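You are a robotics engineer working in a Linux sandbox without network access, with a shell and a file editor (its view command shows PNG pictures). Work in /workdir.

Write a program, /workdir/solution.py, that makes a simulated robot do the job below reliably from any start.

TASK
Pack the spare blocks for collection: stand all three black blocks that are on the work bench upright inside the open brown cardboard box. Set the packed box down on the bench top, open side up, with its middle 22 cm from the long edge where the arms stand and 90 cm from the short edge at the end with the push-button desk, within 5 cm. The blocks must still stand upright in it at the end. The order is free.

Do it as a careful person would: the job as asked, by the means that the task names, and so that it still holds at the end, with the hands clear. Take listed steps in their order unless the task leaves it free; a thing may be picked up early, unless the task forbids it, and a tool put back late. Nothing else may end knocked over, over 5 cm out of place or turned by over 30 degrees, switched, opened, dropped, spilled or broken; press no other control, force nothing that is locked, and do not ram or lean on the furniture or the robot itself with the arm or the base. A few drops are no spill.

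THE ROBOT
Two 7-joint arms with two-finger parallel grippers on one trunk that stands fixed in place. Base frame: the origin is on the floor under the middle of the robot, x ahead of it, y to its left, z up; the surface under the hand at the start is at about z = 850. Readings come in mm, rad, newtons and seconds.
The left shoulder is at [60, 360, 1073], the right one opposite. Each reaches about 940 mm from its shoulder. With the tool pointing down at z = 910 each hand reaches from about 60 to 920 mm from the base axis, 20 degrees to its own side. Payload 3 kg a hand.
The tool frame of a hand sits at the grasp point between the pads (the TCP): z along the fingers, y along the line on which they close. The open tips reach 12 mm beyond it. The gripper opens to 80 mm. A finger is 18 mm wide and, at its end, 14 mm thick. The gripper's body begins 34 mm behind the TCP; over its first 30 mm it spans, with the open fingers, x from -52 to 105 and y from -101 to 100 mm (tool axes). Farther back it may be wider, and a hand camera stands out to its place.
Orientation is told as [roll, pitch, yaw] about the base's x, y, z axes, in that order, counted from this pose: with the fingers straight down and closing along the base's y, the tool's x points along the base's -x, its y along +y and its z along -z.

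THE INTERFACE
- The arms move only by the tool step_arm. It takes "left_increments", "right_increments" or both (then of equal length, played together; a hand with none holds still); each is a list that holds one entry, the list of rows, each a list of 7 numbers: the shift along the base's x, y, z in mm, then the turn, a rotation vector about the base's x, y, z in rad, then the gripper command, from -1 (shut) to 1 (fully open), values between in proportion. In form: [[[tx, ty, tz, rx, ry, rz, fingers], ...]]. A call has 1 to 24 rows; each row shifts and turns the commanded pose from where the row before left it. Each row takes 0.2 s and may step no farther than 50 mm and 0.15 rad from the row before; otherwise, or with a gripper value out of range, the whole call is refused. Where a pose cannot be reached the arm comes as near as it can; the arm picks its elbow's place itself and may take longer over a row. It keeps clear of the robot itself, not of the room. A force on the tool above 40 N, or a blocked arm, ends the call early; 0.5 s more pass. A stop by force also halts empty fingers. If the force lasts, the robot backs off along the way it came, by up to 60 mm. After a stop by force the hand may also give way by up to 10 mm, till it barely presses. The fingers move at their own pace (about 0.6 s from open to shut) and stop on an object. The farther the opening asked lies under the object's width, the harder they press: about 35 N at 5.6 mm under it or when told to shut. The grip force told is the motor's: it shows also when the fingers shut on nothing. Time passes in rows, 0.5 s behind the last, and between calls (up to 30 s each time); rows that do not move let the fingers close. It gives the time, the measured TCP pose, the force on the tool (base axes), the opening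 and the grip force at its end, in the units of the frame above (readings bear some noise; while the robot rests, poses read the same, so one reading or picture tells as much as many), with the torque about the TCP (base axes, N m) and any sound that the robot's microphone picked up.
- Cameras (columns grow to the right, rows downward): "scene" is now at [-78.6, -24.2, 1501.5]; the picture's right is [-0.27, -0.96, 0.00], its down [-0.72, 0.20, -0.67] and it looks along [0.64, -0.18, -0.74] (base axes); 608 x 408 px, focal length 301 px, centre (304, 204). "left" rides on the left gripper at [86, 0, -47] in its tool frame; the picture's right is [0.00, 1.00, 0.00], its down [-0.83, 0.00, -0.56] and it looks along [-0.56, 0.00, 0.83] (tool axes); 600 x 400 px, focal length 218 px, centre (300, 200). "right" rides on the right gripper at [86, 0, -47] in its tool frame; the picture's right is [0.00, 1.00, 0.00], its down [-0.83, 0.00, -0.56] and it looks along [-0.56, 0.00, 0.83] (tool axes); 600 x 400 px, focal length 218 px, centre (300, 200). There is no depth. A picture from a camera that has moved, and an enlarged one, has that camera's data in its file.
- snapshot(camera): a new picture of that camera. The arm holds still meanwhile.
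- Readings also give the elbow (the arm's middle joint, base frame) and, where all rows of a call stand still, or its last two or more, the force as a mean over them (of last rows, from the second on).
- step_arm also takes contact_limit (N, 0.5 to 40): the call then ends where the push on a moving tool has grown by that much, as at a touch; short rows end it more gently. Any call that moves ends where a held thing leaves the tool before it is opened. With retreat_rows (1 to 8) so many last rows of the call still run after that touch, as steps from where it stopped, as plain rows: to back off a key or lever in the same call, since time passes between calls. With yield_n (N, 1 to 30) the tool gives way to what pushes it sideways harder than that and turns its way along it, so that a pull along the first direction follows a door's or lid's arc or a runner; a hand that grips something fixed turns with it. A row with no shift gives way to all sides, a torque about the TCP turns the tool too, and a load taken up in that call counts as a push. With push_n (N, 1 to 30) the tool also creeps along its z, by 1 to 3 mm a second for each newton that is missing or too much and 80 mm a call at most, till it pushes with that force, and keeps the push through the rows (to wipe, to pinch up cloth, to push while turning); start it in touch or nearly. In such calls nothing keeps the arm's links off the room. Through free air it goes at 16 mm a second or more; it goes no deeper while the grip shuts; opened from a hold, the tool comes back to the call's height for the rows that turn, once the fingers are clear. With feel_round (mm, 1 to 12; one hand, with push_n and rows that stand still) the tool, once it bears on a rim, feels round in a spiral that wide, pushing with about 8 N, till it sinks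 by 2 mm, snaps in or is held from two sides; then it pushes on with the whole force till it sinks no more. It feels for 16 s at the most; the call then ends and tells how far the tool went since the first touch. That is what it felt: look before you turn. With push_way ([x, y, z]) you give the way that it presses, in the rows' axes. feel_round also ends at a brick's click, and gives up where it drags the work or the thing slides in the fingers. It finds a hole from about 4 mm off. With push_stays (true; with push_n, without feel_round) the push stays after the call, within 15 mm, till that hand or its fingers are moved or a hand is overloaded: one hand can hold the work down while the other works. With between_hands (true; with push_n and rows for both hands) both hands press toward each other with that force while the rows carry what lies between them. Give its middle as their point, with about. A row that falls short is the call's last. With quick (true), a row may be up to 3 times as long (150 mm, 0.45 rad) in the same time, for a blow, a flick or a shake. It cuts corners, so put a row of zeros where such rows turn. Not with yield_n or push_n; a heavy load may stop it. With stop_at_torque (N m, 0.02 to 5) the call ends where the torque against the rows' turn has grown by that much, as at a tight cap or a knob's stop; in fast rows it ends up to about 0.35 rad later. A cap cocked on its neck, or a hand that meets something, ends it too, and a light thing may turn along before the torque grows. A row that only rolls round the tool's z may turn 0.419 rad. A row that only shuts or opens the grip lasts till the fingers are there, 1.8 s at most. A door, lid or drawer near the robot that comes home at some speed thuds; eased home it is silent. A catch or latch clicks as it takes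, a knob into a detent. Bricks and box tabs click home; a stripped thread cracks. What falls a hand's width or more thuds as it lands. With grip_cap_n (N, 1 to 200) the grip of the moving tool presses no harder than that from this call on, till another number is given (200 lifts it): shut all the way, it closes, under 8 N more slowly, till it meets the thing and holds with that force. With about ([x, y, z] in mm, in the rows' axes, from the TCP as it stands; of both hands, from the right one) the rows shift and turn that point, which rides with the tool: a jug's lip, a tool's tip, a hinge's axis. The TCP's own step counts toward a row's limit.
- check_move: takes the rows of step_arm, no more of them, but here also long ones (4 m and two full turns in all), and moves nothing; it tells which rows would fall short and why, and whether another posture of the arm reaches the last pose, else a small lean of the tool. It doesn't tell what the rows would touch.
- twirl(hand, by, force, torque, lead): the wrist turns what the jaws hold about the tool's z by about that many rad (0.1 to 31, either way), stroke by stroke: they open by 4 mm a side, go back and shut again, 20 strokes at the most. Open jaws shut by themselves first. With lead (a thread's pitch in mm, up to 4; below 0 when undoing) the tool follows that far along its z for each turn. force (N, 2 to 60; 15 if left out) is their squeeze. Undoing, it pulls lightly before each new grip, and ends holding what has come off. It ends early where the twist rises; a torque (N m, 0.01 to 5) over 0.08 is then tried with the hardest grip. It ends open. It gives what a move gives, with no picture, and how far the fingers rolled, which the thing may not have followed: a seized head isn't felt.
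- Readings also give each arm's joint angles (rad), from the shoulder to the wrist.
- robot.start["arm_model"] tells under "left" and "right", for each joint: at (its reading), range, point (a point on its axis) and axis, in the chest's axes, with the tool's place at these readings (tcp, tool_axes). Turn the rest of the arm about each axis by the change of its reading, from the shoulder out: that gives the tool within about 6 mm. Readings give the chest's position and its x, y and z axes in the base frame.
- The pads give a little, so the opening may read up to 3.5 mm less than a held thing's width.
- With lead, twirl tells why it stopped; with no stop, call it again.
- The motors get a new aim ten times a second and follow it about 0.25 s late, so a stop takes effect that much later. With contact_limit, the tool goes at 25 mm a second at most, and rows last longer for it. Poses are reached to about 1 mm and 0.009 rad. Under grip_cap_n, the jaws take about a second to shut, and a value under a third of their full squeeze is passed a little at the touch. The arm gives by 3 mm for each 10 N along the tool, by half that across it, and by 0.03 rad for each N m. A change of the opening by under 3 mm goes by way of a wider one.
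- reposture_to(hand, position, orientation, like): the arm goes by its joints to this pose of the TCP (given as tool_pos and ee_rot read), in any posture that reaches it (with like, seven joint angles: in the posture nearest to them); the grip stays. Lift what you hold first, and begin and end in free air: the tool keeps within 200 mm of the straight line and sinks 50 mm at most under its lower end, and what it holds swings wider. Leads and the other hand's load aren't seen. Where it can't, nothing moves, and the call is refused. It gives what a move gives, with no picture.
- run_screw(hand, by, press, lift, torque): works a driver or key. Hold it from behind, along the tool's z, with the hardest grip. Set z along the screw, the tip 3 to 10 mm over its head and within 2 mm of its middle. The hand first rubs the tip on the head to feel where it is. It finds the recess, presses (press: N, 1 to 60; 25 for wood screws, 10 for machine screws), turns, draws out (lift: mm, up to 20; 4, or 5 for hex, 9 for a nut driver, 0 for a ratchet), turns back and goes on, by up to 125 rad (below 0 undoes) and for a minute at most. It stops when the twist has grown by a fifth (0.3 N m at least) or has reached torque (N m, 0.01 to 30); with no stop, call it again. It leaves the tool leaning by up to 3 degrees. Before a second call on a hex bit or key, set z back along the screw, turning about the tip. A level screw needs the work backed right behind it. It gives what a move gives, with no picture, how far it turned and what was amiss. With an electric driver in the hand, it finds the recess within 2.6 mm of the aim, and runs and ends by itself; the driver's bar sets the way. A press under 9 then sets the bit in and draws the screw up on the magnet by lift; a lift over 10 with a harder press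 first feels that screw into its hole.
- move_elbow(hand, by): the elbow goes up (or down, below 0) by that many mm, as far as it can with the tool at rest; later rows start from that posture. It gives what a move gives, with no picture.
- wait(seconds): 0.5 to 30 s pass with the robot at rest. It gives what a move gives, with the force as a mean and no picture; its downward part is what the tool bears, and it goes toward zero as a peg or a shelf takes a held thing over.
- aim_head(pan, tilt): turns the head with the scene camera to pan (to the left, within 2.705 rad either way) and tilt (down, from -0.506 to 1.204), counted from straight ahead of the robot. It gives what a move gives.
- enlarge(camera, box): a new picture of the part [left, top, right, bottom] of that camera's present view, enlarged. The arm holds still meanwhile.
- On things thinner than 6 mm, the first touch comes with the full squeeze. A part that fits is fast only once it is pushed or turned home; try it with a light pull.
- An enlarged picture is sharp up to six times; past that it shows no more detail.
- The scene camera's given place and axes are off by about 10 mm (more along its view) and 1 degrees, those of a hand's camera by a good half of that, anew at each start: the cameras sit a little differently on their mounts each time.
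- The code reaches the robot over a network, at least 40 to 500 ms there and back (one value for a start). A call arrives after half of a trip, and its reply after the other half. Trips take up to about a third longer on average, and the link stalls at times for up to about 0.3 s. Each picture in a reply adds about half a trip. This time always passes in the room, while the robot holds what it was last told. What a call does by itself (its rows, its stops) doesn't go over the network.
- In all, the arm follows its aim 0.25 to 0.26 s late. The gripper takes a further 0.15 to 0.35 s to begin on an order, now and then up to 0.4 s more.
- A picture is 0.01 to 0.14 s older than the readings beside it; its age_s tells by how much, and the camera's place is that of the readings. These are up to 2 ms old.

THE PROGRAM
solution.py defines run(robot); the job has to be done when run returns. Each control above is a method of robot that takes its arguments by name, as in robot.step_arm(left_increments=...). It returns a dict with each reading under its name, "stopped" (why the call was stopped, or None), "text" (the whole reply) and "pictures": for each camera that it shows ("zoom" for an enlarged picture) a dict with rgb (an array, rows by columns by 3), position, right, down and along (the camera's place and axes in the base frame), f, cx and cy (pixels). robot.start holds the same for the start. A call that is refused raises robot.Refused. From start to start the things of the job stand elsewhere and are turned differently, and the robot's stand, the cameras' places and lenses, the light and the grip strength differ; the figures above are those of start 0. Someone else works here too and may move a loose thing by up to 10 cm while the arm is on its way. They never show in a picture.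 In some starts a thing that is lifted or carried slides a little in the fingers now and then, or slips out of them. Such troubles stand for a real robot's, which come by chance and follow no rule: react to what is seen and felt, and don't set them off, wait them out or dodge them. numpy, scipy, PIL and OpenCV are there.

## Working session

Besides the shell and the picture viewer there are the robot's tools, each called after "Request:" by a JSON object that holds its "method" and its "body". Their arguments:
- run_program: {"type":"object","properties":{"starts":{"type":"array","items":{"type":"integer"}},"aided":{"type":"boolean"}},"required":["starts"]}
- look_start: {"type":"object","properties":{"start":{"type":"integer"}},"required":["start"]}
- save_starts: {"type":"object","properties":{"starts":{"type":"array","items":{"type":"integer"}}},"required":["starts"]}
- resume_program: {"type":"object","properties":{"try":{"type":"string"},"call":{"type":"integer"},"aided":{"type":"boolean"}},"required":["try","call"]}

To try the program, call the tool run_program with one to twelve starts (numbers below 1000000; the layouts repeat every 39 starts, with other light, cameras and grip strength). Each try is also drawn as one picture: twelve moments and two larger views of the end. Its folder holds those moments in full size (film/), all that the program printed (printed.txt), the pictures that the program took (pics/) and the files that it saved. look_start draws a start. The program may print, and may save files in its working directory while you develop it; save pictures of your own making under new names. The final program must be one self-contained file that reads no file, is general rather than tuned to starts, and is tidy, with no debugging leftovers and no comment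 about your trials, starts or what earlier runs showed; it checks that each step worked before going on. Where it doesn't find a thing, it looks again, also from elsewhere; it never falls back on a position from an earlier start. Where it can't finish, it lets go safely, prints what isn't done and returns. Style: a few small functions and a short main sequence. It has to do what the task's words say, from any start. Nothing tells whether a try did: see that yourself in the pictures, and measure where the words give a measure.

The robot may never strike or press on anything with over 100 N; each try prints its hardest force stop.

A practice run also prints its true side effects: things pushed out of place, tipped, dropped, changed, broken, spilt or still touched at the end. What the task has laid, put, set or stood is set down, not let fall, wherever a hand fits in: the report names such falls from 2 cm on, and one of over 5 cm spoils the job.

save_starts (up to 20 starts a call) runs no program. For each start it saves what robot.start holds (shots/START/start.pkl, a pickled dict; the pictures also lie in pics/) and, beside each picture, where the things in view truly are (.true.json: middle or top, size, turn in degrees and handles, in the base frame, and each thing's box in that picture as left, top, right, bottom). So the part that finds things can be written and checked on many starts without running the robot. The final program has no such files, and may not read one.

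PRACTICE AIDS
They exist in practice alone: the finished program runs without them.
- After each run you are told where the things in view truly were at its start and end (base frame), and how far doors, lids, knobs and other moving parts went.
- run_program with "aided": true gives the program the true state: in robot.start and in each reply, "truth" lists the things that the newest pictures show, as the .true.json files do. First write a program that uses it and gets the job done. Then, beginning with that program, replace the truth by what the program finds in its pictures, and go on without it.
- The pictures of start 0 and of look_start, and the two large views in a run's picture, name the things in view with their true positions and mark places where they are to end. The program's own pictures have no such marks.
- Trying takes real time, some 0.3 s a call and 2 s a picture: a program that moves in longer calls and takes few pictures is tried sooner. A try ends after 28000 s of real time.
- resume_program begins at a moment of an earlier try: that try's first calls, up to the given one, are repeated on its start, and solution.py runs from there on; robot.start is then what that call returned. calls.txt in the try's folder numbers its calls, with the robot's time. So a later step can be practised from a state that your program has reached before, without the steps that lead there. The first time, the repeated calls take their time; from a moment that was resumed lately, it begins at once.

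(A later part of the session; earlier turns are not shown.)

Request:
{"method": "run_program", "body": {"starts": [1031,1032,1033,1034,1035,1036,1037,1038,1039,1040,1041,1042]}}

```text
start 1031: the program ran to its end; ended at 1529 s after 800 calls; force stops 0; side effects: none; picture: runs/045_start1031/film.png
truly, at the start (base frame, mm): black block middle [454.0, -70.0, 898.0], turned 66.0 degrees; black block middle [499.0, -209.0, 898.0], turned -118.0 degrees; black block middle [620.0, -478.0, 898.0], turned 5.0 degrees; open cardboard box middle [751.0, -120.0, 930.0], turned 164.0 degrees; work bench top [760.0, 100.0, 850.0], turned -90.0 degrees; pivot bush middle [702.0, -442.0, 863.0], turned -90.0 degrees; pivot bush middle [728.0, -458.0, 863.0], turned -50.0 degrees; pivot bush middle [727.0, -503.0, 864.0], turned -76.0 degrees; parts bin middle [760.0, -470.0, 885.0], turned -90.0 degrees; pivot bush middle [772.0, -434.0, 864.0], turned -131.0 degrees; pivot bush middle [774.0, -489.0, 864.0], turned 34.0 degrees; line start button middle [775.0, -625.0, 943.0], slid to -0.0 (shut 0.0, open 4.0)
truly, at the end (base frame, mm): black block middle [609.0, -60.0, 904.0], turned 180.0 degrees; ship carton top [561.0, -97.0, 856.0], turned 90.0 degrees; black block middle [609.0, -135.0, 904.0], turned 0.0 degrees; black block middle [520.0, -96.0, 904.0], turned 180.0 degrees; open cardboard box middle [564.0, -95.0, 930.0], turned 90.0 degrees; work bench top [760.0, 100.0, 850.0], turned -90.0 degrees; plug gauge middle [676.0, 186.0, 856.0], turned -78.0 degrees
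truly, parts that move: line start button slides from 0 (shut) to 4 (open) mm: -0 at the start, -0 to -0 on the way, -0 at the end; parts scale tare button slides from 0 (shut) to 2 (open) mm: -0 at the start, -0 to -0 on the way, -0 at the end; stop button slides from 0 (shut) to 4 (open) mm: -0 at the start, -0 to -0 on the way, -0 at the end; far belt button slides from 0 (shut) to 4 (open) mm: -0 at the start, -0 to -0 on the way, -0 at the end; near belt button slides from 0 (shut) to 4 (open) mm: -0 at the start, -0 to -0 on the way, -0 at the end; line direction switch turns from -40 (shut) to 40 (open) degrees: -40 at the start, -40 to -40 on the way, -40 at the end; reset button slides from 0 (shut) to 4 (open) mm: -0 at the start, -0 to -0 on the way, -0 at the end; emergency stop button slides from 0 (shut) to 7 (open) mm: 0 at the start, 0 to 0 on the way, 0 at the end
Looking again: the load slipped.
Looking again: the load slipped.
Looking again: the load slipped.
Looking again: the fingers did not land on the block.
Looking again: the load slipped.
Looking again: the load slipped.
Looking again: the hand met something.
Looking again: the hand met something.
Looking again: the load slipped.
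Looking again: the load slipped.
Looking again: the load slipped.
Looking again: the load slipped.
Looking again: the block has slid in the fingers.
Done.

start 1032: the program ran to its end; ended at 426 s after 238 calls; force stops 0; side effects: none; picture: runs/045_start1032/film.png
truly, at the start (base frame, mm): black block middle [435.0, 405.0, 898.0], turned -63.0 degrees; ship carton top [793.0, -40.0, 856.0], turned -142.0 degrees; black block middle [429.0, 129.0, 898.0], turned -147.0 degrees; black block middle [421.0, -129.0, 898.0], turned 108.0 degrees; open cardboard box middle [790.0, -39.0, 930.0], turned -142.0 degrees; work bench top [710.0, 150.0, 850.0], turned -90.0 degrees; pivot bush middle [652.0, -392.0, 863.0], turned -90.0 degrees; pivot bush middle [678.0, -408.0, 863.0], turned -50.0 degrees; pivot bush middle [648.0, -422.0, 863.0], turned -70.0 degrees; parts bin middle [710.0, -420.0, 885.0], turned -90.0 degrees; plug gauge middle [626.0, 486.0, 856.0], turned -78.0 degrees; pivot bush middle [724.0, -440.0, 864.0], turned 34.0 degrees; pivot bush middle [677.0, -453.0, 864.0], turned -76.0 degrees
truly, at the end (base frame, mm): black block middle [555.0, -14.0, 904.0], turned 180.0 degrees; ship carton top [512.0, -48.0, 856.0], turned -90.0 degrees; black block middle [472.0, -47.0, 904.0], turned 0.0 degrees; black block middle [556.0, -87.0, 904.0], turned 0.0 degrees; open cardboard box middle [509.0, -50.0, 930.0], turned -90.0 degrees; work bench top [710.0, 150.0, 850.0], turned -90.0 degrees; plug gauge middle [626.0, 486.0, 856.0], turned -78.0 degrees
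truly, parts that move: line start button slides from 0 (shut) to 4 (open) mm: -0 at the start, -0 to -0 on the way, -0 at the end; parts scale tare button slides from 0 (shut) to 2 (open) mm: -0 at the start, -0 to -0 on the way, -0 at the end; stop button slides from 0 (shut) to 4 (open) mm: -0 at the start, -0 to -0 on the way, -0 at the end; reset button slides from 0 (shut) to 4 (open) mm: -0 at the start, -0 to -0 on the way, -0 at the end; emergency stop button slides from 0 (shut) to 7 (open) mm: 0 at the start, 0 to 0 on the way, 0 at the end; far belt button slides from 0 (shut) to 4 (open) mm: -0 at the start, -0 to -0 on the way, -0 at the end; top bench drawer slides from 0 (shut) to 420 (open) mm: 0 at the start, 0 to 0 on the way, 0 at the end; middle bench drawer slides from 0 (shut) to 420 (open) mm: 0 at the start, 0 to 0 on the way, 0 at the end
Looking again: the block has slid in the fingers.
Done.

start 1033: the program ran to its end; ended at 446 s after 239 calls; force stops 0; side effects: none; picture: runs/045_start1033/film.png
truly, at the start (base frame, mm): black block middle [501.0, 120.0, 898.0], turned -126.0 degrees; ship carton top [652.0, -186.0, 856.0], turned 81.0 degrees; black block middle [417.0, -7.0, 898.0], turned 159.0 degrees; black block middle [404.0, -291.0, 898.0], turned -60.0 degrees; open cardboard box middle [655.0, -184.0, 930.0], turned 81.0 degrees; work bench top [710.0, 100.0, 850.0], turned -90.0 degrees; pivot bush middle [652.0, -442.0, 863.0], turned -90.0 degrees; pivot bush middle [648.0, -472.0, 863.0], turned -70.0 degrees; pivot bush middle [678.0, -458.0, 863.0], turned -50.0 degrees; pivot bush middle [677.0, -503.0, 864.0], turned -76.0 degrees; parts bin middle [710.0, -470.0, 885.0], turned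 -90.0 degrees; pivot bush middle [722.0, -434.0, 864.0], turned -131.0 degrees; pivot bush middle [724.0, -489.0, 864.0], turned 34.0 degrees; line start button middle [725.0, -625.0, 943.0], slid to -0.0 (shut 0.0, open 4.0); plug gauge middle [542.0, 335.0, 856.0], turned -78.0 degrees; stop button middle [725.0, -720.0, 943.0], slid to -0.0 (shut 0.0, open 4.0)
truly, at the end (base frame, mm): black block middle [466.0, -95.0, 904.0], turned 180.0 degrees; ship carton top [510.0, -95.0, 856.0], turned 90.0 degrees; black block middle [557.0, -59.0, 904.0], turned 179.0 degrees; black block middle [553.0, -128.0, 904.0], turned 0.0 degrees; open cardboard box middle [513.0, -93.0, 930.0], turned 90.0 degrees; work bench top [710.0, 100.0, 850.0], turned -90.0 degrees; plug gauge middle [542.0, 335.0, 856.0], turned -78.0 degrees
truly, parts that move: line start button slides from 0 (shut) to 4 (open) mm: -0 at the start, -0 to -0 on the way, -0 at the end; stop button slides from 0 (shut) to 4 (open) mm: -0 at the start, -0 to -0 on the way, -0 at the end; parts scale tare button slides from 0 (shut) to 2 (open) mm: -0 at the start, -0 to -0 on the way, -0 at the end; reset button slides from 0 (shut) to 4 (open) mm: -0 at the start, -0 to -0 on the way, -0 at the end; emergency stop button slides from 0 (shut) to 7 (open) mm: 0 at the start, 0 to 0 on the way, 0 at the end; far belt button slides from 0 (shut) to 4 (open) mm: -0 at the start, -0 to -0 on the way, -0 at the end; top bench drawer slides from 0 (shut) to 420 (open) mm: 0 at the start, 0 to 0 on the way, 0 at the end
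Done.

start 1034: the program ran to its end; ended at 369 s after 239 calls; force stops 0; side effects: none; picture: runs/045_start1034/film.png
truly, at the start (base frame, mm): black block middle [309.0, 146.0, 898.0], turned 5.0 degrees; ship carton top [561.0, -52.0, 856.0], turned 111.0 degrees; black block middle [324.0, -119.0, 898.0], turned 179.0 degrees; black block middle [506.0, -337.0, 898.0], turned -70.0 degrees; open cardboard box middle [563.0, -49.0, 930.0], turned 111.0 degrees; work bench top [660.0, 150.0, 850.0], turned -90.0 degrees; line start button middle [675.0, -575.0, 943.0], slid to -0.0 (shut 0.0, open 4.0); pivot bush middle [598.0, -422.0, 863.0], turned -70.0 degrees; pivot bush middle [602.0, -392.0, 863.0], turned -90.0 degrees; pivot bush middle [628.0, -408.0, 863.0], turned -50.0 degrees; pivot bush middle [627.0, -453.0, 864.0], turned -76.0 degrees; parts bin middle [660.0, -420.0, 885.0], turned -90.0 degrees; pivot bush middle [672.0, -384.0, 864.0], turned -131.0 degrees; pivot bush middle [674.0, -439.0, 864.0], turned 34.0 degrees; plug gauge middle [539.0, 385.0, 856.0], turned -78.0 degrees; far belt button middle [765.0, -575.0, 943.0], slid to -0.0 (shut 0.0, open 4.0)
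truly, at the end (base frame, mm): black block middle [508.0, -14.0, 904.0], turned 0.0 degrees; ship carton top [463.0, -48.0, 856.0], turned 90.0 degrees; black block middle [506.0, -84.0, 904.0], turned 180.0 degrees; black block middle [422.0, -49.0, 904.0], turned 0.0 degrees; open cardboard box middle [466.0, -46.0, 930.0], turned 90.0 degrees; work bench top [660.0, 150.0, 850.0], turned -90.0 degrees; plug gauge middle [539.0, 385.0, 856.0], turned -78.0 degrees
truly, parts that move: line start button slides from 0 (shut) to 4 (open) mm: -0 at the start, -0 to -0 on the way, -0 at the end; far belt button slides from 0 (shut) to 4 (open) mm: -0 at the start, -0 to -0 on the way, -0 at the end; stop button slides from 0 (shut) to 4 (open) mm: -0 at the start, -0 to -0 on the way, -0 at the end; parts scale tare button slides from 0 (shut) to 2 (open) mm: -0 at the start, -0 to -0 on the way, -0 at the end; reset button slides from 0 (shut) to 4 (open) mm: -0 at the start, -0 to -0 on the way, -0 at the end; emergency stop button slides from 0 (shut) to 7 (open) mm: 0 at the start, 0 to 0 on the way, 0 at the end; near belt button slides from 0 (shut) to 4 (open) mm: -0 at the start, -0 to -0 on the way, -0 at the end
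Done.

start 1035: the program ran to its end; ended at 395 s after 239 calls; force stops 0; side effects: none; picture: runs/045_start1035/film.png
truly, at the start (base frame, mm): black block middle [383.0, 252.0, 898.0], turned -24.0 degrees; black block middle [414.0, -47.0, 898.0], turned 21.0 degrees; black block middle [651.0, -272.0, 898.0], turned -148.0 degrees; open cardboard box middle [777.0, -41.0, 930.0], turned -13.0 degrees; work bench top [760.0, 150.0, 850.0], turned -90.0 degrees; plug gauge middle [676.0, 439.0, 856.0], turned -78.0 degrees; pivot bush middle [702.0, -392.0, 863.0], turned -90.0 degrees; parts scale tare button middle [694.0, 585.0, 869.0], slid to -0.0 (shut 0.0, open 2.0); pivot bush middle [698.0, -422.0, 863.0], turned -70.0 degrees; pivot bush middle [728.0, -408.0, 863.0], turned -50.0 degrees; pivot bush middle [727.0, -453.0, 864.0], turned -76.0 degrees; parts bin middle [760.0, -420.0, 885.0], turned -90.0 degrees; pivot bush middle [774.0, -440.0, 864.0], turned 34.0 degrees; parts scale middle [780.0, 640.0, 859.0], turned -90.0 degrees
truly, at the end (base frame, mm): black block middle [603.0, -11.0, 904.0], turned -1.0 degrees; ship carton top [561.0, -48.0, 856.0], turned -90.0 degrees; black block middle [602.0, -84.0, 904.0], turned 0.0 degrees; black block middle [517.0, -49.0, 904.0], turned -1.0 degrees; open cardboard box middle [559.0, -50.0, 930.0], turned -90.0 degrees; work bench top [760.0, 150.0, 850.0], turned -90.0 degrees; plug gauge middle [676.0, 439.0, 856.0], turned -78.0 degrees
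truly, parts that move: parts scale tare button slides from 0 (shut) to 2 (open) mm: -0 at the start, -0 to -0 on the way, -0 at the end; line start button slides from 0 (shut) to 4 (open) mm: -0 at the start, -0 to -0 on the way, -0 at the end; stop button slides from 0 (shut) to 4 (open) mm: -0 at the start, -0 to -0 on the way, -0 at the end; reset button slides from 0 (shut) to 4 (open) mm: -0 at the start, -0 to -0 on the way, -0 at the end; far belt button slides from 0 (shut) to 4 (open) mm: -0 at the start, -0 to -0 on the way, -0 at the end; emergency stop button slides from 0 (shut) to 7 (open) mm: 0 at the start, 0 to 0 on the way, 0 at the end; near belt button slides from 0 (shut) to 4 (open) mm: -0 at the start, -0 to -0 on the way, -0 at the end; ram switch turns from -40 (shut) to 40 (open) degrees: -40 at the start, -40 to -40 on the way, -40 at the end
Done.

start 1036: the program ran to its end; ended at 416 s after 263 calls; force stops 0; side effects: none; picture: runs/045_start1036/film.png
truly, at the start (base frame, mm): black block middle [497.0, 355.0, 898.0], turned 104.0 degrees; ship carton top [659.0, 53.0, 856.0], turned 177.0 degrees; black block middle [311.0, 91.0, 898.0], turned -102.0 degrees; black block middle [494.0, -159.0, 898.0], turned 58.0 degrees; open cardboard box middle [657.0, 56.0, 930.0], turned 177.0 degrees; work bench top [660.0, 200.0, 850.0], turned -90.0 degrees; plug gauge middle [613.0, 435.0, 856.0], turned -78.0 degrees; pivot bush middle [602.0, -342.0, 863.0], turned -90.0 degrees; pivot bush middle [628.0, -358.0, 863.0], turned -50.0 degrees; pivot bush middle [598.0, -372.0, 863.0], turned -70.0 degrees; parts bin middle [660.0, -370.0, 885.0], turned -90.0 degrees; pivot bush middle [674.0, -389.0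, 864.0], turned 34.0 degrees; pivot bush middle [627.0, -403.0, 864.0], turned -76.0 degrees; cap screw middle [821.0, -358.0, 859.0], turned 20.0 degrees; parts scale tare button middle [594.0, 635.0, 869.0], slid to -0.0 (shut 0.0, open 2.0); cap screw middle [836.0, -369.0, 859.0], turned -158.0 degrees
truly, at the end (base frame, mm): black block middle [502.0, 34.0, 904.0], turned 0.0 degrees; ship carton top [459.0, 1.0, 856.0], turned 90.0 degrees; black block middle [422.0, 0.0, 904.0], turned 179.0 degrees; black block middle [506.0, -36.0, 904.0], turned 0.0 degrees; open cardboard box middle [462.0, 3.0, 930.0], turned 90.0 degrees; work bench top [660.0, 200.0, 850.0], turned -90.0 degrees; plug gauge middle [613.0, 435.0, 856.0], turned -78.0 degrees
truly, parts that move: parts scale tare button slides from 0 (shut) to 2 (open) mm: -0 at the start, -0 to -0 on the way, -0 at the end; line start button slides from 0 (shut) to 4 (open) mm: -0 at the start, -0 to -0 on the way, -0 at the end; stop button slides from 0 (shut) to 4 (open) mm: -0 at the start, -0 to -0 on the way, -0 at the end; reset button slides from 0 (shut) to 4 (open) mm: -0 at the start, -0 to -0 on the way, -0 at the end; far belt button slides from 0 (shut) to 4 (open) mm: -0 at the start, -0 to -0 on the way, -0 at the end; emergency stop button slides from 0 (shut) to 7 (open) mm: 0 at the start, 0 to 0 on the way, 0 at the end; near belt button slides from 0 (shut) to 4 (open) mm: -0 at the start, -0 to -0 on the way, -0 at the end; air valve lever turns from 0 (shut) to 90 (open) degrees: 0 at the start, 0 to 0 on the way, 0 at the end
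Looking again: the block has slid in the fingers.
Looking again: the load slipped.
Done.

start 1037: the program ran to its end; ended at 454 s after 239 calls; force stops 0; side effects: none; picture: runs/045_start1037/film.png
truly, at the start (base frame, mm): black block middle [377.0, -97.0, 898.0], turned 73.0 degrees; black block middle [303.0, -240.0, 898.0], turned -155.0 degrees; black block middle [326.0, -462.0, 898.0], turned 87.0 degrees; open cardboard box middle [634.0, -125.0, 930.0], turned -126.0 degrees; work bench top [660.0, 100.0, 850.0], turned -90.0 degrees; pivot bush middle [598.0, -472.0, 863.0], turned -70.0 degrees; pivot bush middle [602.0, -442.0, 863.0], turned -90.0 degrees; pivot bush middle [627.0, -503.0, 864.0], turned -76.0 degrees; line start button middle [675.0, -625.0, 943.0], slid to -0.0 (shut 0.0, open 4.0); pivot bush middle [628.0, -458.0, 863.0], turned -50.0 degrees; parts bin middle [660.0, -470.0, 885.0], turned -90.0 degrees; pivot bush middle [674.0, -490.0, 864.0], turned 34.0 degrees; pivot bush middle [672.0, -435.0, 864.0], turned -131.0 degrees; stop button middle [675.0, -720.0, 943.0], slid to -0.0 (shut 0.0, open 4.0); plug gauge middle [576.0, 199.0, 856.0], turned -78.0 degrees; far belt button middle [765.0, -625.0, 943.0], slid to -0.0 (shut 0.0, open 4.0)
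truly, at the end (base frame, mm): black block middle [420.0, -98.0, 904.0], turned 0.0 degrees; ship carton top [461.0, -97.0, 856.0], turned -90.0 degrees; black block middle [508.0, -133.0, 904.0], turned 179.0 degrees; black block middle [506.0, -63.0, 904.0], turned 0.0 degrees; open cardboard box middle [458.0, -99.0, 930.0], turned -90.0 degrees; work bench top [660.0, 100.0, 850.0], turned -90.0 degrees; plug gauge middle [576.0, 199.0, 856.0], turned -78.0 degrees
truly, parts that move: line start button slides from 0 (shut) to 4 (open) mm: -0 at the start, -0 to -0 on the way, -0 at the end; stop button slides from 0 (shut) to 4 (open) mm: -0 at the start, -0 to -0 on the way, -0 at the end; far belt button slides from 0 (shut) to 4 (open) mm: -0 at the start, -0 to -0 on the way, -0 at the end; parts scale tare button slides from 0 (shut) to 2 (open) mm: -0 at the start, -0 to -0 on the way, -0 at the end; emergency stop button slides from 0 (shut) to 7 (open) mm: 0 at the start, 0 to 0 on the way, 0 at the end; reset button slides from 0 (shut) to 4 (open) mm: -0 at the start, -0 to -0 on the way, -0 at the end; air valve lever turns from 0 (shut) to 90 (open) degrees: 0 at the start, 0 to 0 on the way, 0 at the end; near belt button slides from 0 (shut) to 4 (open) mm: -0 at the start, -0 to -0 on the way, -0 at the end
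Done.

start 1038: the program ran to its end; ended at 372 s after 239 calls; force stops 0; side effects: none; picture: runs/045_start1038/film.png
truly, at the start (base frame, mm): black block middle [411.0, 139.0, 898.0], turned 33.0 degrees; black block middle [369.0, 47.0, 898.0], turned 138.0 degrees; black block middle [328.0, -187.0, 898.0], turned -91.0 degrees; open cardboard box middle [679.0, -78.0, 930.0], turned -67.0 degrees; work bench top [710.0, 150.0, 850.0], turned -90.0 degrees; pivot bush middle [652.0, -392.0, 863.0], turned -90.0 degrees; plug gauge middle [626.0, 427.0, 856.0], turned -78.0 degrees; pivot bush middle [648.0, -422.0, 863.0], turned -70.0 degrees; pivot bush middle [678.0, -408.0, 863.0], turned -50.0 degrees; pivot bush middle [722.0, -385.0, 864.0], turned -131.0 degrees; parts bin middle [710.0, -420.0, 885.0], turned -90.0 degrees; pivot bush middle [677.0, -453.0, 864.0], turned -76.0 degrees; pivot bush middle [724.0, -440.0, 864.0], turned 34.0 degrees; line start button middle [725.0, -575.0, 943.0], slid to -0.0 (shut 0.0, open 4.0)
truly, at the end (base frame, mm): black block middle [468.0, -52.0, 904.0], turned -1.0 degrees; ship carton top [514.0, -48.0, 856.0], turned -90.0 degrees; black block middle [561.0, -13.0, 904.0], turned 180.0 degrees; black block middle [558.0, -85.0, 904.0], turned -180.0 degrees; open cardboard box middle [511.0, -50.0, 930.0], turned -90.0 degrees; work bench top [710.0, 150.0, 850.0], turned -90.0 degrees; plug gauge middle [626.0, 427.0, 856.0], turned -78.0 degrees
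truly, parts that move: line start button slides from 0 (shut) to 4 (open) mm: -0 at the start, -0 to -0 on the way, -0 at the end; parts scale tare button slides from 0 (shut) to 2 (open) mm: -0 at the start, -0 to -0 on the way, -0 at the end; stop button slides from 0 (shut) to 4 (open) mm: -0 at the start, -0 to -0 on the way, -0 at the end; reset button slides from 0 (shut) to 4 (open) mm: -0 at the start, -0 to -0 on the way, -0 at the end; emergency stop button slides from 0 (shut) to 7 (open) mm: 0 at the start, 0 to 0 on the way, 0 at the end; top bench drawer slides from 0 (shut) to 420 (open) mm: 0 at the start, 0 to 0 on the way, 0 at the end; far belt button slides from 0 (shut) to 4 (open) mm: -0 at the start, -0 to -0 on the way, -0 at the end
Done.

start 1039: the program ran to its end; ended at 429 s after 265 calls; force stops 0; side effects: none; picture: runs/045_start1039/film.png
truly, at the start (base frame, mm): black block middle [588.0, -85.0, 898.0], turned -94.0 degrees; ship carton top [814.0, -180.0, 856.0], turned 178.0 degrees; black block middle [407.0, -293.0, 898.0], turned -77.0 degrees; black block middle [620.0, -492.0, 898.0], turned 113.0 degrees; open cardboard box middle [812.0, -177.0, 930.0], turned 178.0 degrees; work bench top [760.0, 100.0, 850.0], turned -90.0 degrees; plug gauge middle [676.0, 223.0, 856.0], turned -78.0 degrees; pivot bush middle [702.0, -442.0, 863.0], turned -90.0 degrees; pivot bush middle [728.0, -458.0, 863.0], turned -50.0 degrees; pivot bush middle [727.0, -503.0, 864.0], turned -76.0 degrees; parts bin middle [760.0, -470.0, 885.0], turned -90.0 degrees; line start button middle [775.0, -625.0, 943.0], slid to -0.0 (shut 0.0, open 4.0); pivot bush middle [772.0, -434.0, 864.0], turned -131.0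 degrees; pivot bush middle [774.0, -489.0, 864.0], turned 34.0 degrees
truly, at the end (base frame, mm): black block middle [604.0, -58.0, 904.0], turned -180.0 degrees; ship carton top [561.0, -96.0, 856.0], turned 90.0 degrees; black block middle [605.0, -135.0, 904.0], turned -180.0 degrees; black block middle [515.0, -93.0, 904.0], turned -179.0 degrees; open cardboard box middle [563.0, -94.0, 930.0], turned 90.0 degrees; work bench top [760.0, 100.0, 850.0], turned -90.0 degrees; plug gauge middle [676.0, 223.0, 856.0], turned -78.0 degrees
truly, parts that move: line start button slides from 0 (shut) to 4 (open) mm: -0 at the start, -0 to -0 on the way, -0 at the end; parts scale tare button slides from 0 (shut) to 2 (open) mm: -0 at the start, -0 to -0 on the way, -0 at the end; stop button slides from 0 (shut) to 4 (open) mm: -0 at the start, -0 to -0 on the way, -0 at the end; far belt button slides from 0 (shut) to 4 (open) mm: -0 at the start, -0 to -0 on the way, -0 at the end; reset button slides from 0 (shut) to 4 (open) mm: -0 at the start, -0 to -0 on the way, -0 at the end; near belt button slides from 0 (shut) to 4 (open) mm: -0 at the start, -0 to -0 on the way, -0 at the end; line direction switch turns from -40 (shut) to 40 (open) degrees: -40 at the start, -40 to -40 on the way, -40 at the end
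Looking again: the block has slid in the fingers.
Looking again: the load slipped.
Done.

start 1040: the program ran to its end; ended at 419 s after 238 calls; force stops 0; side effects: none; picture: runs/045_start1040/film.png
truly, at the start (base frame, mm): black block middle [496.0, 135.0, 898.0], turned -56.0 degrees; black block middle [352.0, -111.0, 898.0], turned -103.0 degrees; black block middle [467.0, -315.0, 898.0], turned 131.0 degrees; open cardboard box middle [762.0, 3.0, 930.0], turned 89.0 degrees; pivot bush middle [652.0, -392.0, 863.0], turned -90.0 degrees; pivot bush middle [648.0, -422.0, 863.0], turned -70.0 degrees; plug gauge middle [626.0, 483.0, 856.0], turned -78.0 degrees; pivot bush middle [678.0, -408.0, 863.0], turned -50.0 degrees; pivot bush middle [677.0, -453.0, 864.0], turned -76.0 degrees; parts bin middle [710.0, -420.0, 885.0], turned -90.0 degrees; pivot bush middle [722.0, -385.0, 864.0], turned -131.0 degrees; pivot bush middle [724.0, -440.0, 864.0], turned 34.0 degrees; line start button middle [725.0, -575.0, 943.0], slid to -0.0 (shut 0.0, open 4.0); parts scale tare button middle [644.0, 585.0, 869.0], slid to -0.0 (shut 0.0, open 2.0)
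truly, at the end (base frame, mm): black block middle [556.0, -15.0, 904.0], turned 0.0 degrees; ship carton top [511.0, -51.0, 856.0], turned 90.0 degrees; black block middle [556.0, -87.0, 904.0], turned -180.0 degrees; black block middle [467.0, -52.0, 904.0], turned 0.0 degrees; open cardboard box middle [514.0, -49.0, 930.0], turned 90.0 degrees; work bench top [710.0, 150.0, 850.0], turned -90.0 degrees; plug gauge middle [626.0, 483.0, 856.0], turned -78.0 degrees
truly, parts that move: line start button slides from 0 (shut) to 4 (open) mm: -0 at the start, -0 to -0 on the way, -0 at the end; parts scale tare button slides from 0 (shut) to 2 (open) mm: -0 at the start, -0 to -0 on the way, -0 at the end; stop button slides from 0 (shut) to 4 (open) mm: -0 at the start, -0 to -0 on the way, -0 at the end; reset button slides from 0 (shut) to 4 (open) mm: -0 at the start, -0 to -0 on the way, -0 at the end; emergency stop button slides from 0 (shut) to 7 (open) mm: 0 at the start, 0 to 0 on the way, 0 at the end; far belt button slides from 0 (shut) to 4 (open) mm: -0 at the start, -0 to -0 on the way, -0 at the end
Done.

start 1041: the program ran to its end; ended at 1152 s after 645 calls; force stops 0; side effects: none; picture: runs/045_start1041/film.png
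truly, at the start (base frame, mm): black block middle [343.0, 265.0, 898.0], turned -126.0 degrees; ship carton top [681.0, 99.0, 856.0], turned 0.0 degrees; black block middle [428.0, -52.0, 898.0], turned 50.0 degrees; black block middle [453.0, -178.0, 898.0], turned 101.0 degrees; open cardboard box middle [683.0, 96.0, 930.0], turned 0.0 degrees; work bench top [710.0, 200.0, 850.0], turned -90.0 degrees; plug gauge middle [659.0, 435.0, 856.0], turned -78.0 degrees; pivot bush middle [652.0, -342.0, 863.0], turned -90.0 degrees; pivot bush middle [648.0, -372.0, 863.0], turned -70.0 degrees; pivot bush middle [678.0, -358.0, 863.0], turned -50.0 degrees; parts bin middle [710.0, -370.0, 885.0], turned -90.0 degrees; pivot bush middle [677.0, -403.0, 864.0], turned -76.0 degrees; pivot bush middle [724.0, -390.0, 864.0], turned 34.0 degrees; parts scale tare button middle [644.0, 635.0, 869.0], slid to -0.0 (shut 0.0, open 2.0)
truly, at the end (base frame, mm): black block middle [558.0, 40.0, 904.0], turned 180.0 degrees; ship carton top [512.0, 2.0, 856.0], turned 90.0 degrees; black block middle [558.0, -33.0, 904.0], turned 0.0 degrees; black block middle [468.0, 3.0, 904.0], turned 0.0 degrees; open cardboard box middle [515.0, 4.0, 930.0], turned 90.0 degrees; pivot bush middle [618.0, -399.0, 863.0], turned -65.0 degrees; pivot bush middle [649.0, -402.0, 863.0], turned -25.0 degrees; pivot bush middle [627.0, -428.0, 863.0], turned -45.0 degrees; parts bin middle [685.0, -402.0, 885.0], turned -65.0 degrees; pivot bush middle [667.0, -444.0, 864.0], turned -51.0 degrees; pivot bush middle [704.0, -411.0, 864.0], turned 60.0 degrees; line start button middle [725.0, -525.0, 943.0], slid to -0.0 (shut 0.0, open 4.0); far belt button middle [815.0, -525.0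, 943.0], slid to -0.0 (shut 0.0, open 4.0)
truly, parts that move: parts scale tare button slides from 0 (shut) to 2 (open) mm: -0 at the start, -0 to -0 on the way, -0 at the end; line start button slides from 0 (shut) to 4 (open) mm: -0 at the start, -0 to -0 on the way, -0 at the end; stop button slides from 0 (shut) to 4 (open) mm: -0 at the start, -0 to -0 on the way, -0 at the end; reset button slides from 0 (shut) to 4 (open) mm: -0 at the start, -0 to -0 on the way, -0 at the end; emergency stop button slides from 0 (shut) to 7 (open) mm: 0 at the start, 0 to 0 on the way, 0 at the end; far belt button slides from 0 (shut) to 4 (open) mm: -0 at the start, -0 to -0 on the way, -0 at the end; near belt button slides from 0 (shut) to 4 (open) mm: -0 at the start, -0 to -0 on the way, -0 at the end; air valve lever turns from 0 (shut) to 90 (open) degrees: 0 at the start, 0 to 0 on the way, 0 at the end
Looking again: the load slipped.
Looking again: the load slipped.
Looking again: the block has been moved.
Looking again: the block has been moved.
Looking again: the hand met something.
Looking again: the hand met something.
Looking again: the load slipped.
Looking again: the load slipped.
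Looking again: the load slipped.
Done.

start 1042: the program ran to its end; ended at 412 s after 241 calls; force stops 0; side effects: none; picture: runs/045_start1042/film.png
truly, at the start (base frame, mm): black block middle [412.0, -53.0, 898.0], turned 94.0 degrees; ship carton top [770.0, -47.0, 856.0], turned -1.0 degrees; black block middle [378.0, -180.0, 898.0], turned 117.0 degrees; black block middle [547.0, -257.0, 898.0], turned 83.0 degrees; open cardboard box middle [772.0, -50.0, 930.0], turned -1.0 degrees; work bench top [760.0, 150.0, 850.0], turned -90.0 degrees; pivot bush middle [698.0, -422.0, 863.0], turned -70.0 degrees; pivot bush middle [702.0, -392.0, 863.0], turned -90.0 degrees; pivot bush middle [728.0, -408.0, 863.0], turned -50.0 degrees; pivot bush middle [727.0, -453.0, 864.0], turned -76.0 degrees; plug gauge middle [676.0, 307.0, 856.0], turned -78.0 degrees; parts bin middle [760.0, -420.0, 885.0], turned -90.0 degrees; line start button middle [775.0, -575.0, 943.0], slid to -0.0 (shut 0.0, open 4.0); pivot bush middle [772.0, -384.0, 864.0], turned -131.0 degrees; pivot bush middle [774.0, -439.0, 864.0], turned 34.0 degrees; stop button middle [775.0, -670.0, 943.0], slid to -0.0 (shut 0.0, open 4.0)
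truly, at the end (base frame, mm): black block middle [601.0, -8.0, 904.0], turned -180.0 degrees; ship carton top [560.0, -48.0, 856.0], turned -89.0 degrees; black block middle [604.0, -87.0, 904.0], turned 0.0 degrees; black block middle [523.0, -50.0, 904.0], turned -180.0 degrees; open cardboard box middle [557.0, -50.0, 930.0], turned -89.0 degrees; work bench top [760.0, 150.0, 850.0], turned -90.0 degrees; plug gauge middle [676.0, 307.0, 856.0], turned -78.0 degrees
truly, parts that move: line start button slides from 0 (shut) to 4 (open) mm: -0 at the start, -0 to -0 on the way, -0 at the end; stop button slides from 0 (shut) to 4 (open) mm: -0 at the start, -0 to -0 on the way, -0 at the end; parts scale tare button slides from 0 (shut) to 2 (open) mm: -0 at the start, -0 to -0 on the way, -0 at the end; reset button slides from 0 (shut) to 4 (open) mm: -0 at the start, -0 to -0 on the way, -0 at the end; emergency stop button slides from 0 (shut) to 7 (open) mm: 0 at the start, 0 to 0 on the way, 0 at the end; far belt button slides from 0 (shut) to 4 (open) mm: -0 at the start, -0 to -0 on the way, -0 at the end; near belt button slides from 0 (shut) to 4 (open) mm: -0 at the start, -0 to -0 on the way, -0 at the end
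Done.
```

View /workdir/runs/045_start1041/film.png

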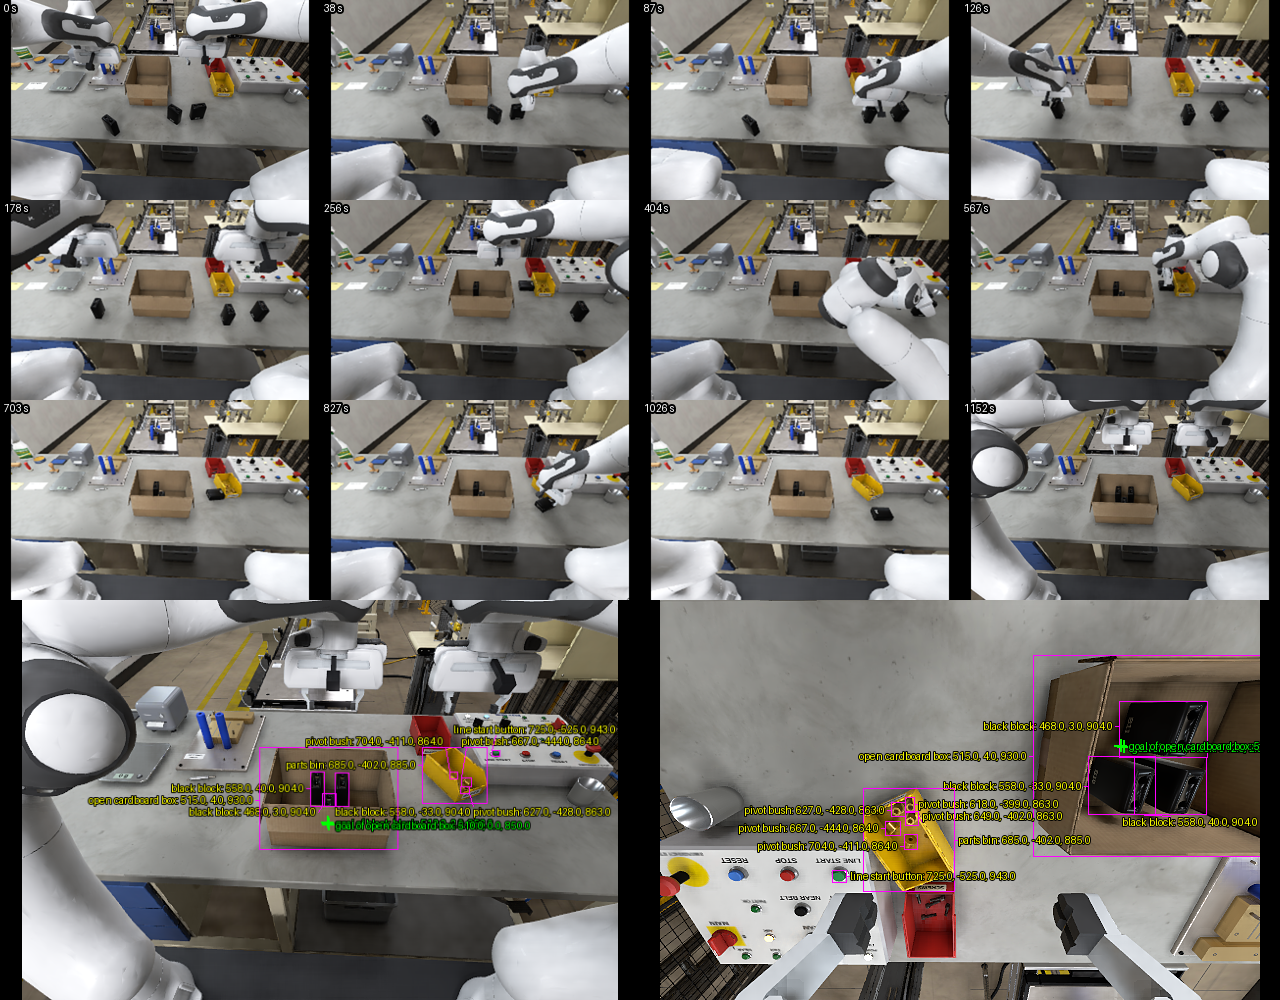

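View /workdir/runs/045_start1031/film.png

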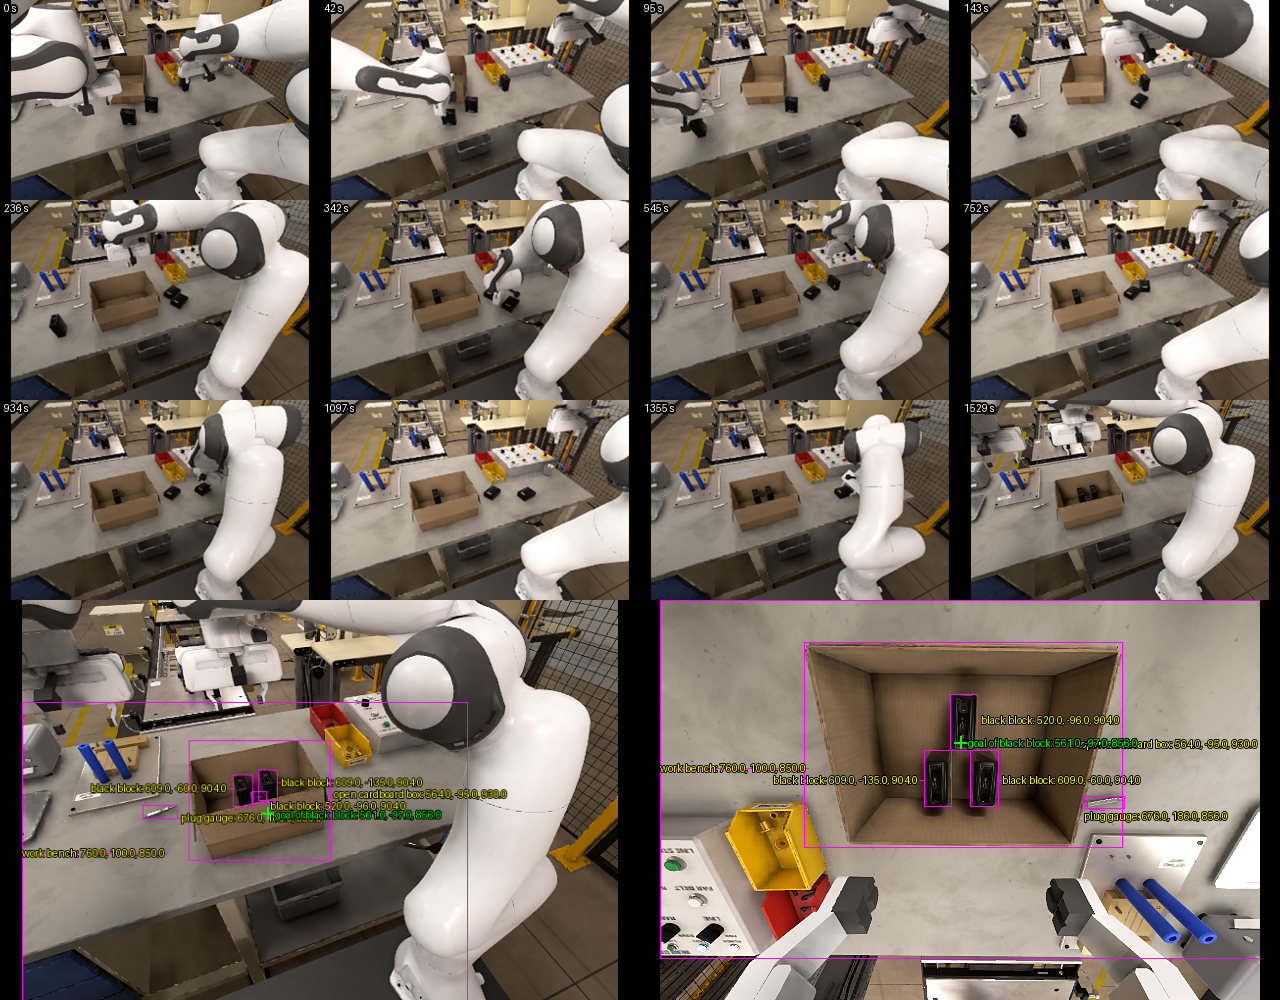

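```bash
cd /workdir; cat bare.py; head -c 1500 runs/045_start1041/calls.txt; ls runs/045_start1041/pics | head; ls runs/045_start1041/pics | wc -l
```

```text
# load a run made without the harness into the same form as log.pkl
import json,glob
from rep import *
def load_bare(run):
    log=[]
    for f in sorted(glob.glob(f'runs/{run}/pics/*.json'),key=lambda f:int(f.split('/')[-1].split('_')[0])):
        n,cam=f.split('/')[-1][:-5].split('_')[:2]
        if int(n)==0: continue
        J={k:np.array(v) if isinstance(v,list) else v for k,v in json.load(open(f)).items()}
        rgb=cv2.imread(f[:-4]+'png')[:,:,::-1]
        A=np.c_[J['right'],J['down'],J['along']]; B=np.c_[[0,1,0],[-0.8309,0,-0.5565],[-0.5565,0,0.8309]]
        R=A@B.T; p=J['position']-R@[86,0,-47]
        pose=np.r_[p,Rotation.from_matrix(R*[-1,1,-1]).as_euler('xyz')]
        log.append(dict(n=int(n),cam=cam,pic=dict(J,rgb=cv2.imencode('.png',rgb)[1]),pose=pose,width=80,truth=[],tag='cal' if len(log)<8 else 'survey' if pose[2]>1180 else 'take'))
    D=dict(log=log,cams={})
    strip = lattice((380, 520), (-800, 800), (BENCH, BENCH))
    for h in SIDE:
        L=[l for l in log if l['cam']==h and l['tag']=='cal']; taken=[pic(l) for l in L]
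        views=[View(p,Camera()) for p in taken]
        colours = np.hstack([[v.sample(v.colour[..., i], strip) for i in range(3)] for v in views])
        c=Camera(np.median(colours[:, colours.any(axis=0)], axis=1), mount_turn(taken)); c.shift=mount_shift(taken,L[-1]['pose'],c); D['cams'][h]=c
    D['corner']=bench_corner([View(p,D['cams']['right']) for p in taken[2:]])
    return D
if __name__=='__main__':
    import sys
    D=load_bare(sys.argv[1]); print(D['cams'],D['corner']); G=surveys(D)
    for k in map(int,sys.argv[2:]):
        g=G[k]; V=[view(D,i) for i in g]; box=find_box(V[2:5],D['corner'])
        print(k,g,box,find_blocks(V,box,D['corner']),[(l['cam'],l['pose']) for l in D['log'][g[-1]+1:g[-1]+3]],flush=True)
1 2.8 s step_arm
2 2.9 s snapshot
3 3.0 s snapshot
4 4.8 s step_arm
5 4.9 s snapshot
6 5.0 s snapshot
7 6.7 s step_arm
8 6.8 s snapshot
9 6.9 s snapshot
10 8.5 s step_arm
11 8.6 s snapshot
12 8.7 s snapshot
13 14.4 s step_arm
14 15.6 s step_arm
15 15.7 s snapshot
16 15.8 s snapshot
17 19.1 s step_arm
18 19.2 s snapshot
19 19.3 s snapshot
20 21.3 s step_arm
21 21.4 s snapshot
22 24.9 s check_move
23 26.8 s check_move
24 27.7 s check_move
25 31.4 s step_arm
26 32.6 s step_arm
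27 32.7 s snapshot
28 36.5 s step_arm
29 36.5 s snapshot
30 37.8 s step_arm
31 40.8 s step_arm
32 42.4 s step_arm
33 46.2 s step_arm
34 48.0 s step_arm
35 49.3 s step_arm
36 50.8 s step_arm
37 52.4 s step_arm
38 53.6 s step_arm
39 56.2 s step_arm
40 57.9 s reposture_to
41 59.1 s step_arm
42 59.1 s snapshot
43 59.3 s snapshot
44 62.7 s step_arm
45 62.8 s snapshot
46 63.0 s snapshot
47 64.9 s step_arm
48 65.0 s snapshot
49 68.7 s check_move
50 69.7 s check_move
51 73.4 s step_arm
52 74.6 s step_arm
53 74.7 s snapshot
54 78.4 s step_arm
55 78.5 s snapshot
56 79.8 s step_arm
57 82.7 s step_arm
58 84.5 s step_arm
59 87.1 s step_arm
60 89.0 s step_arm
61 90.1 s step_arm
62 91.7 s step_arm
63 93.3 s step_arm
64 94.5 s step_arm
65 96.9 s step_arm
66 98.8 s reposture_to
67 100.0 s step_arm
68 100.1 s snapshot
69 100.2 s snapshot
70 103.5 s step_arm
71 103.5 s snapshot
72 103.7 s snapshot
73 105.6 s step_arm
74 105.7 s snapshot
75 109.2 s check_move
76 112.4 s step_arm
77 113.6 s step_arm
78 113.7 s snapshot
79 117.000_left.json
000_left.png
000_right.json
000_right.png
000_scene.json
000_scene.png
002_left.json
002_left.png
003_right.json
003_right.png
436
```

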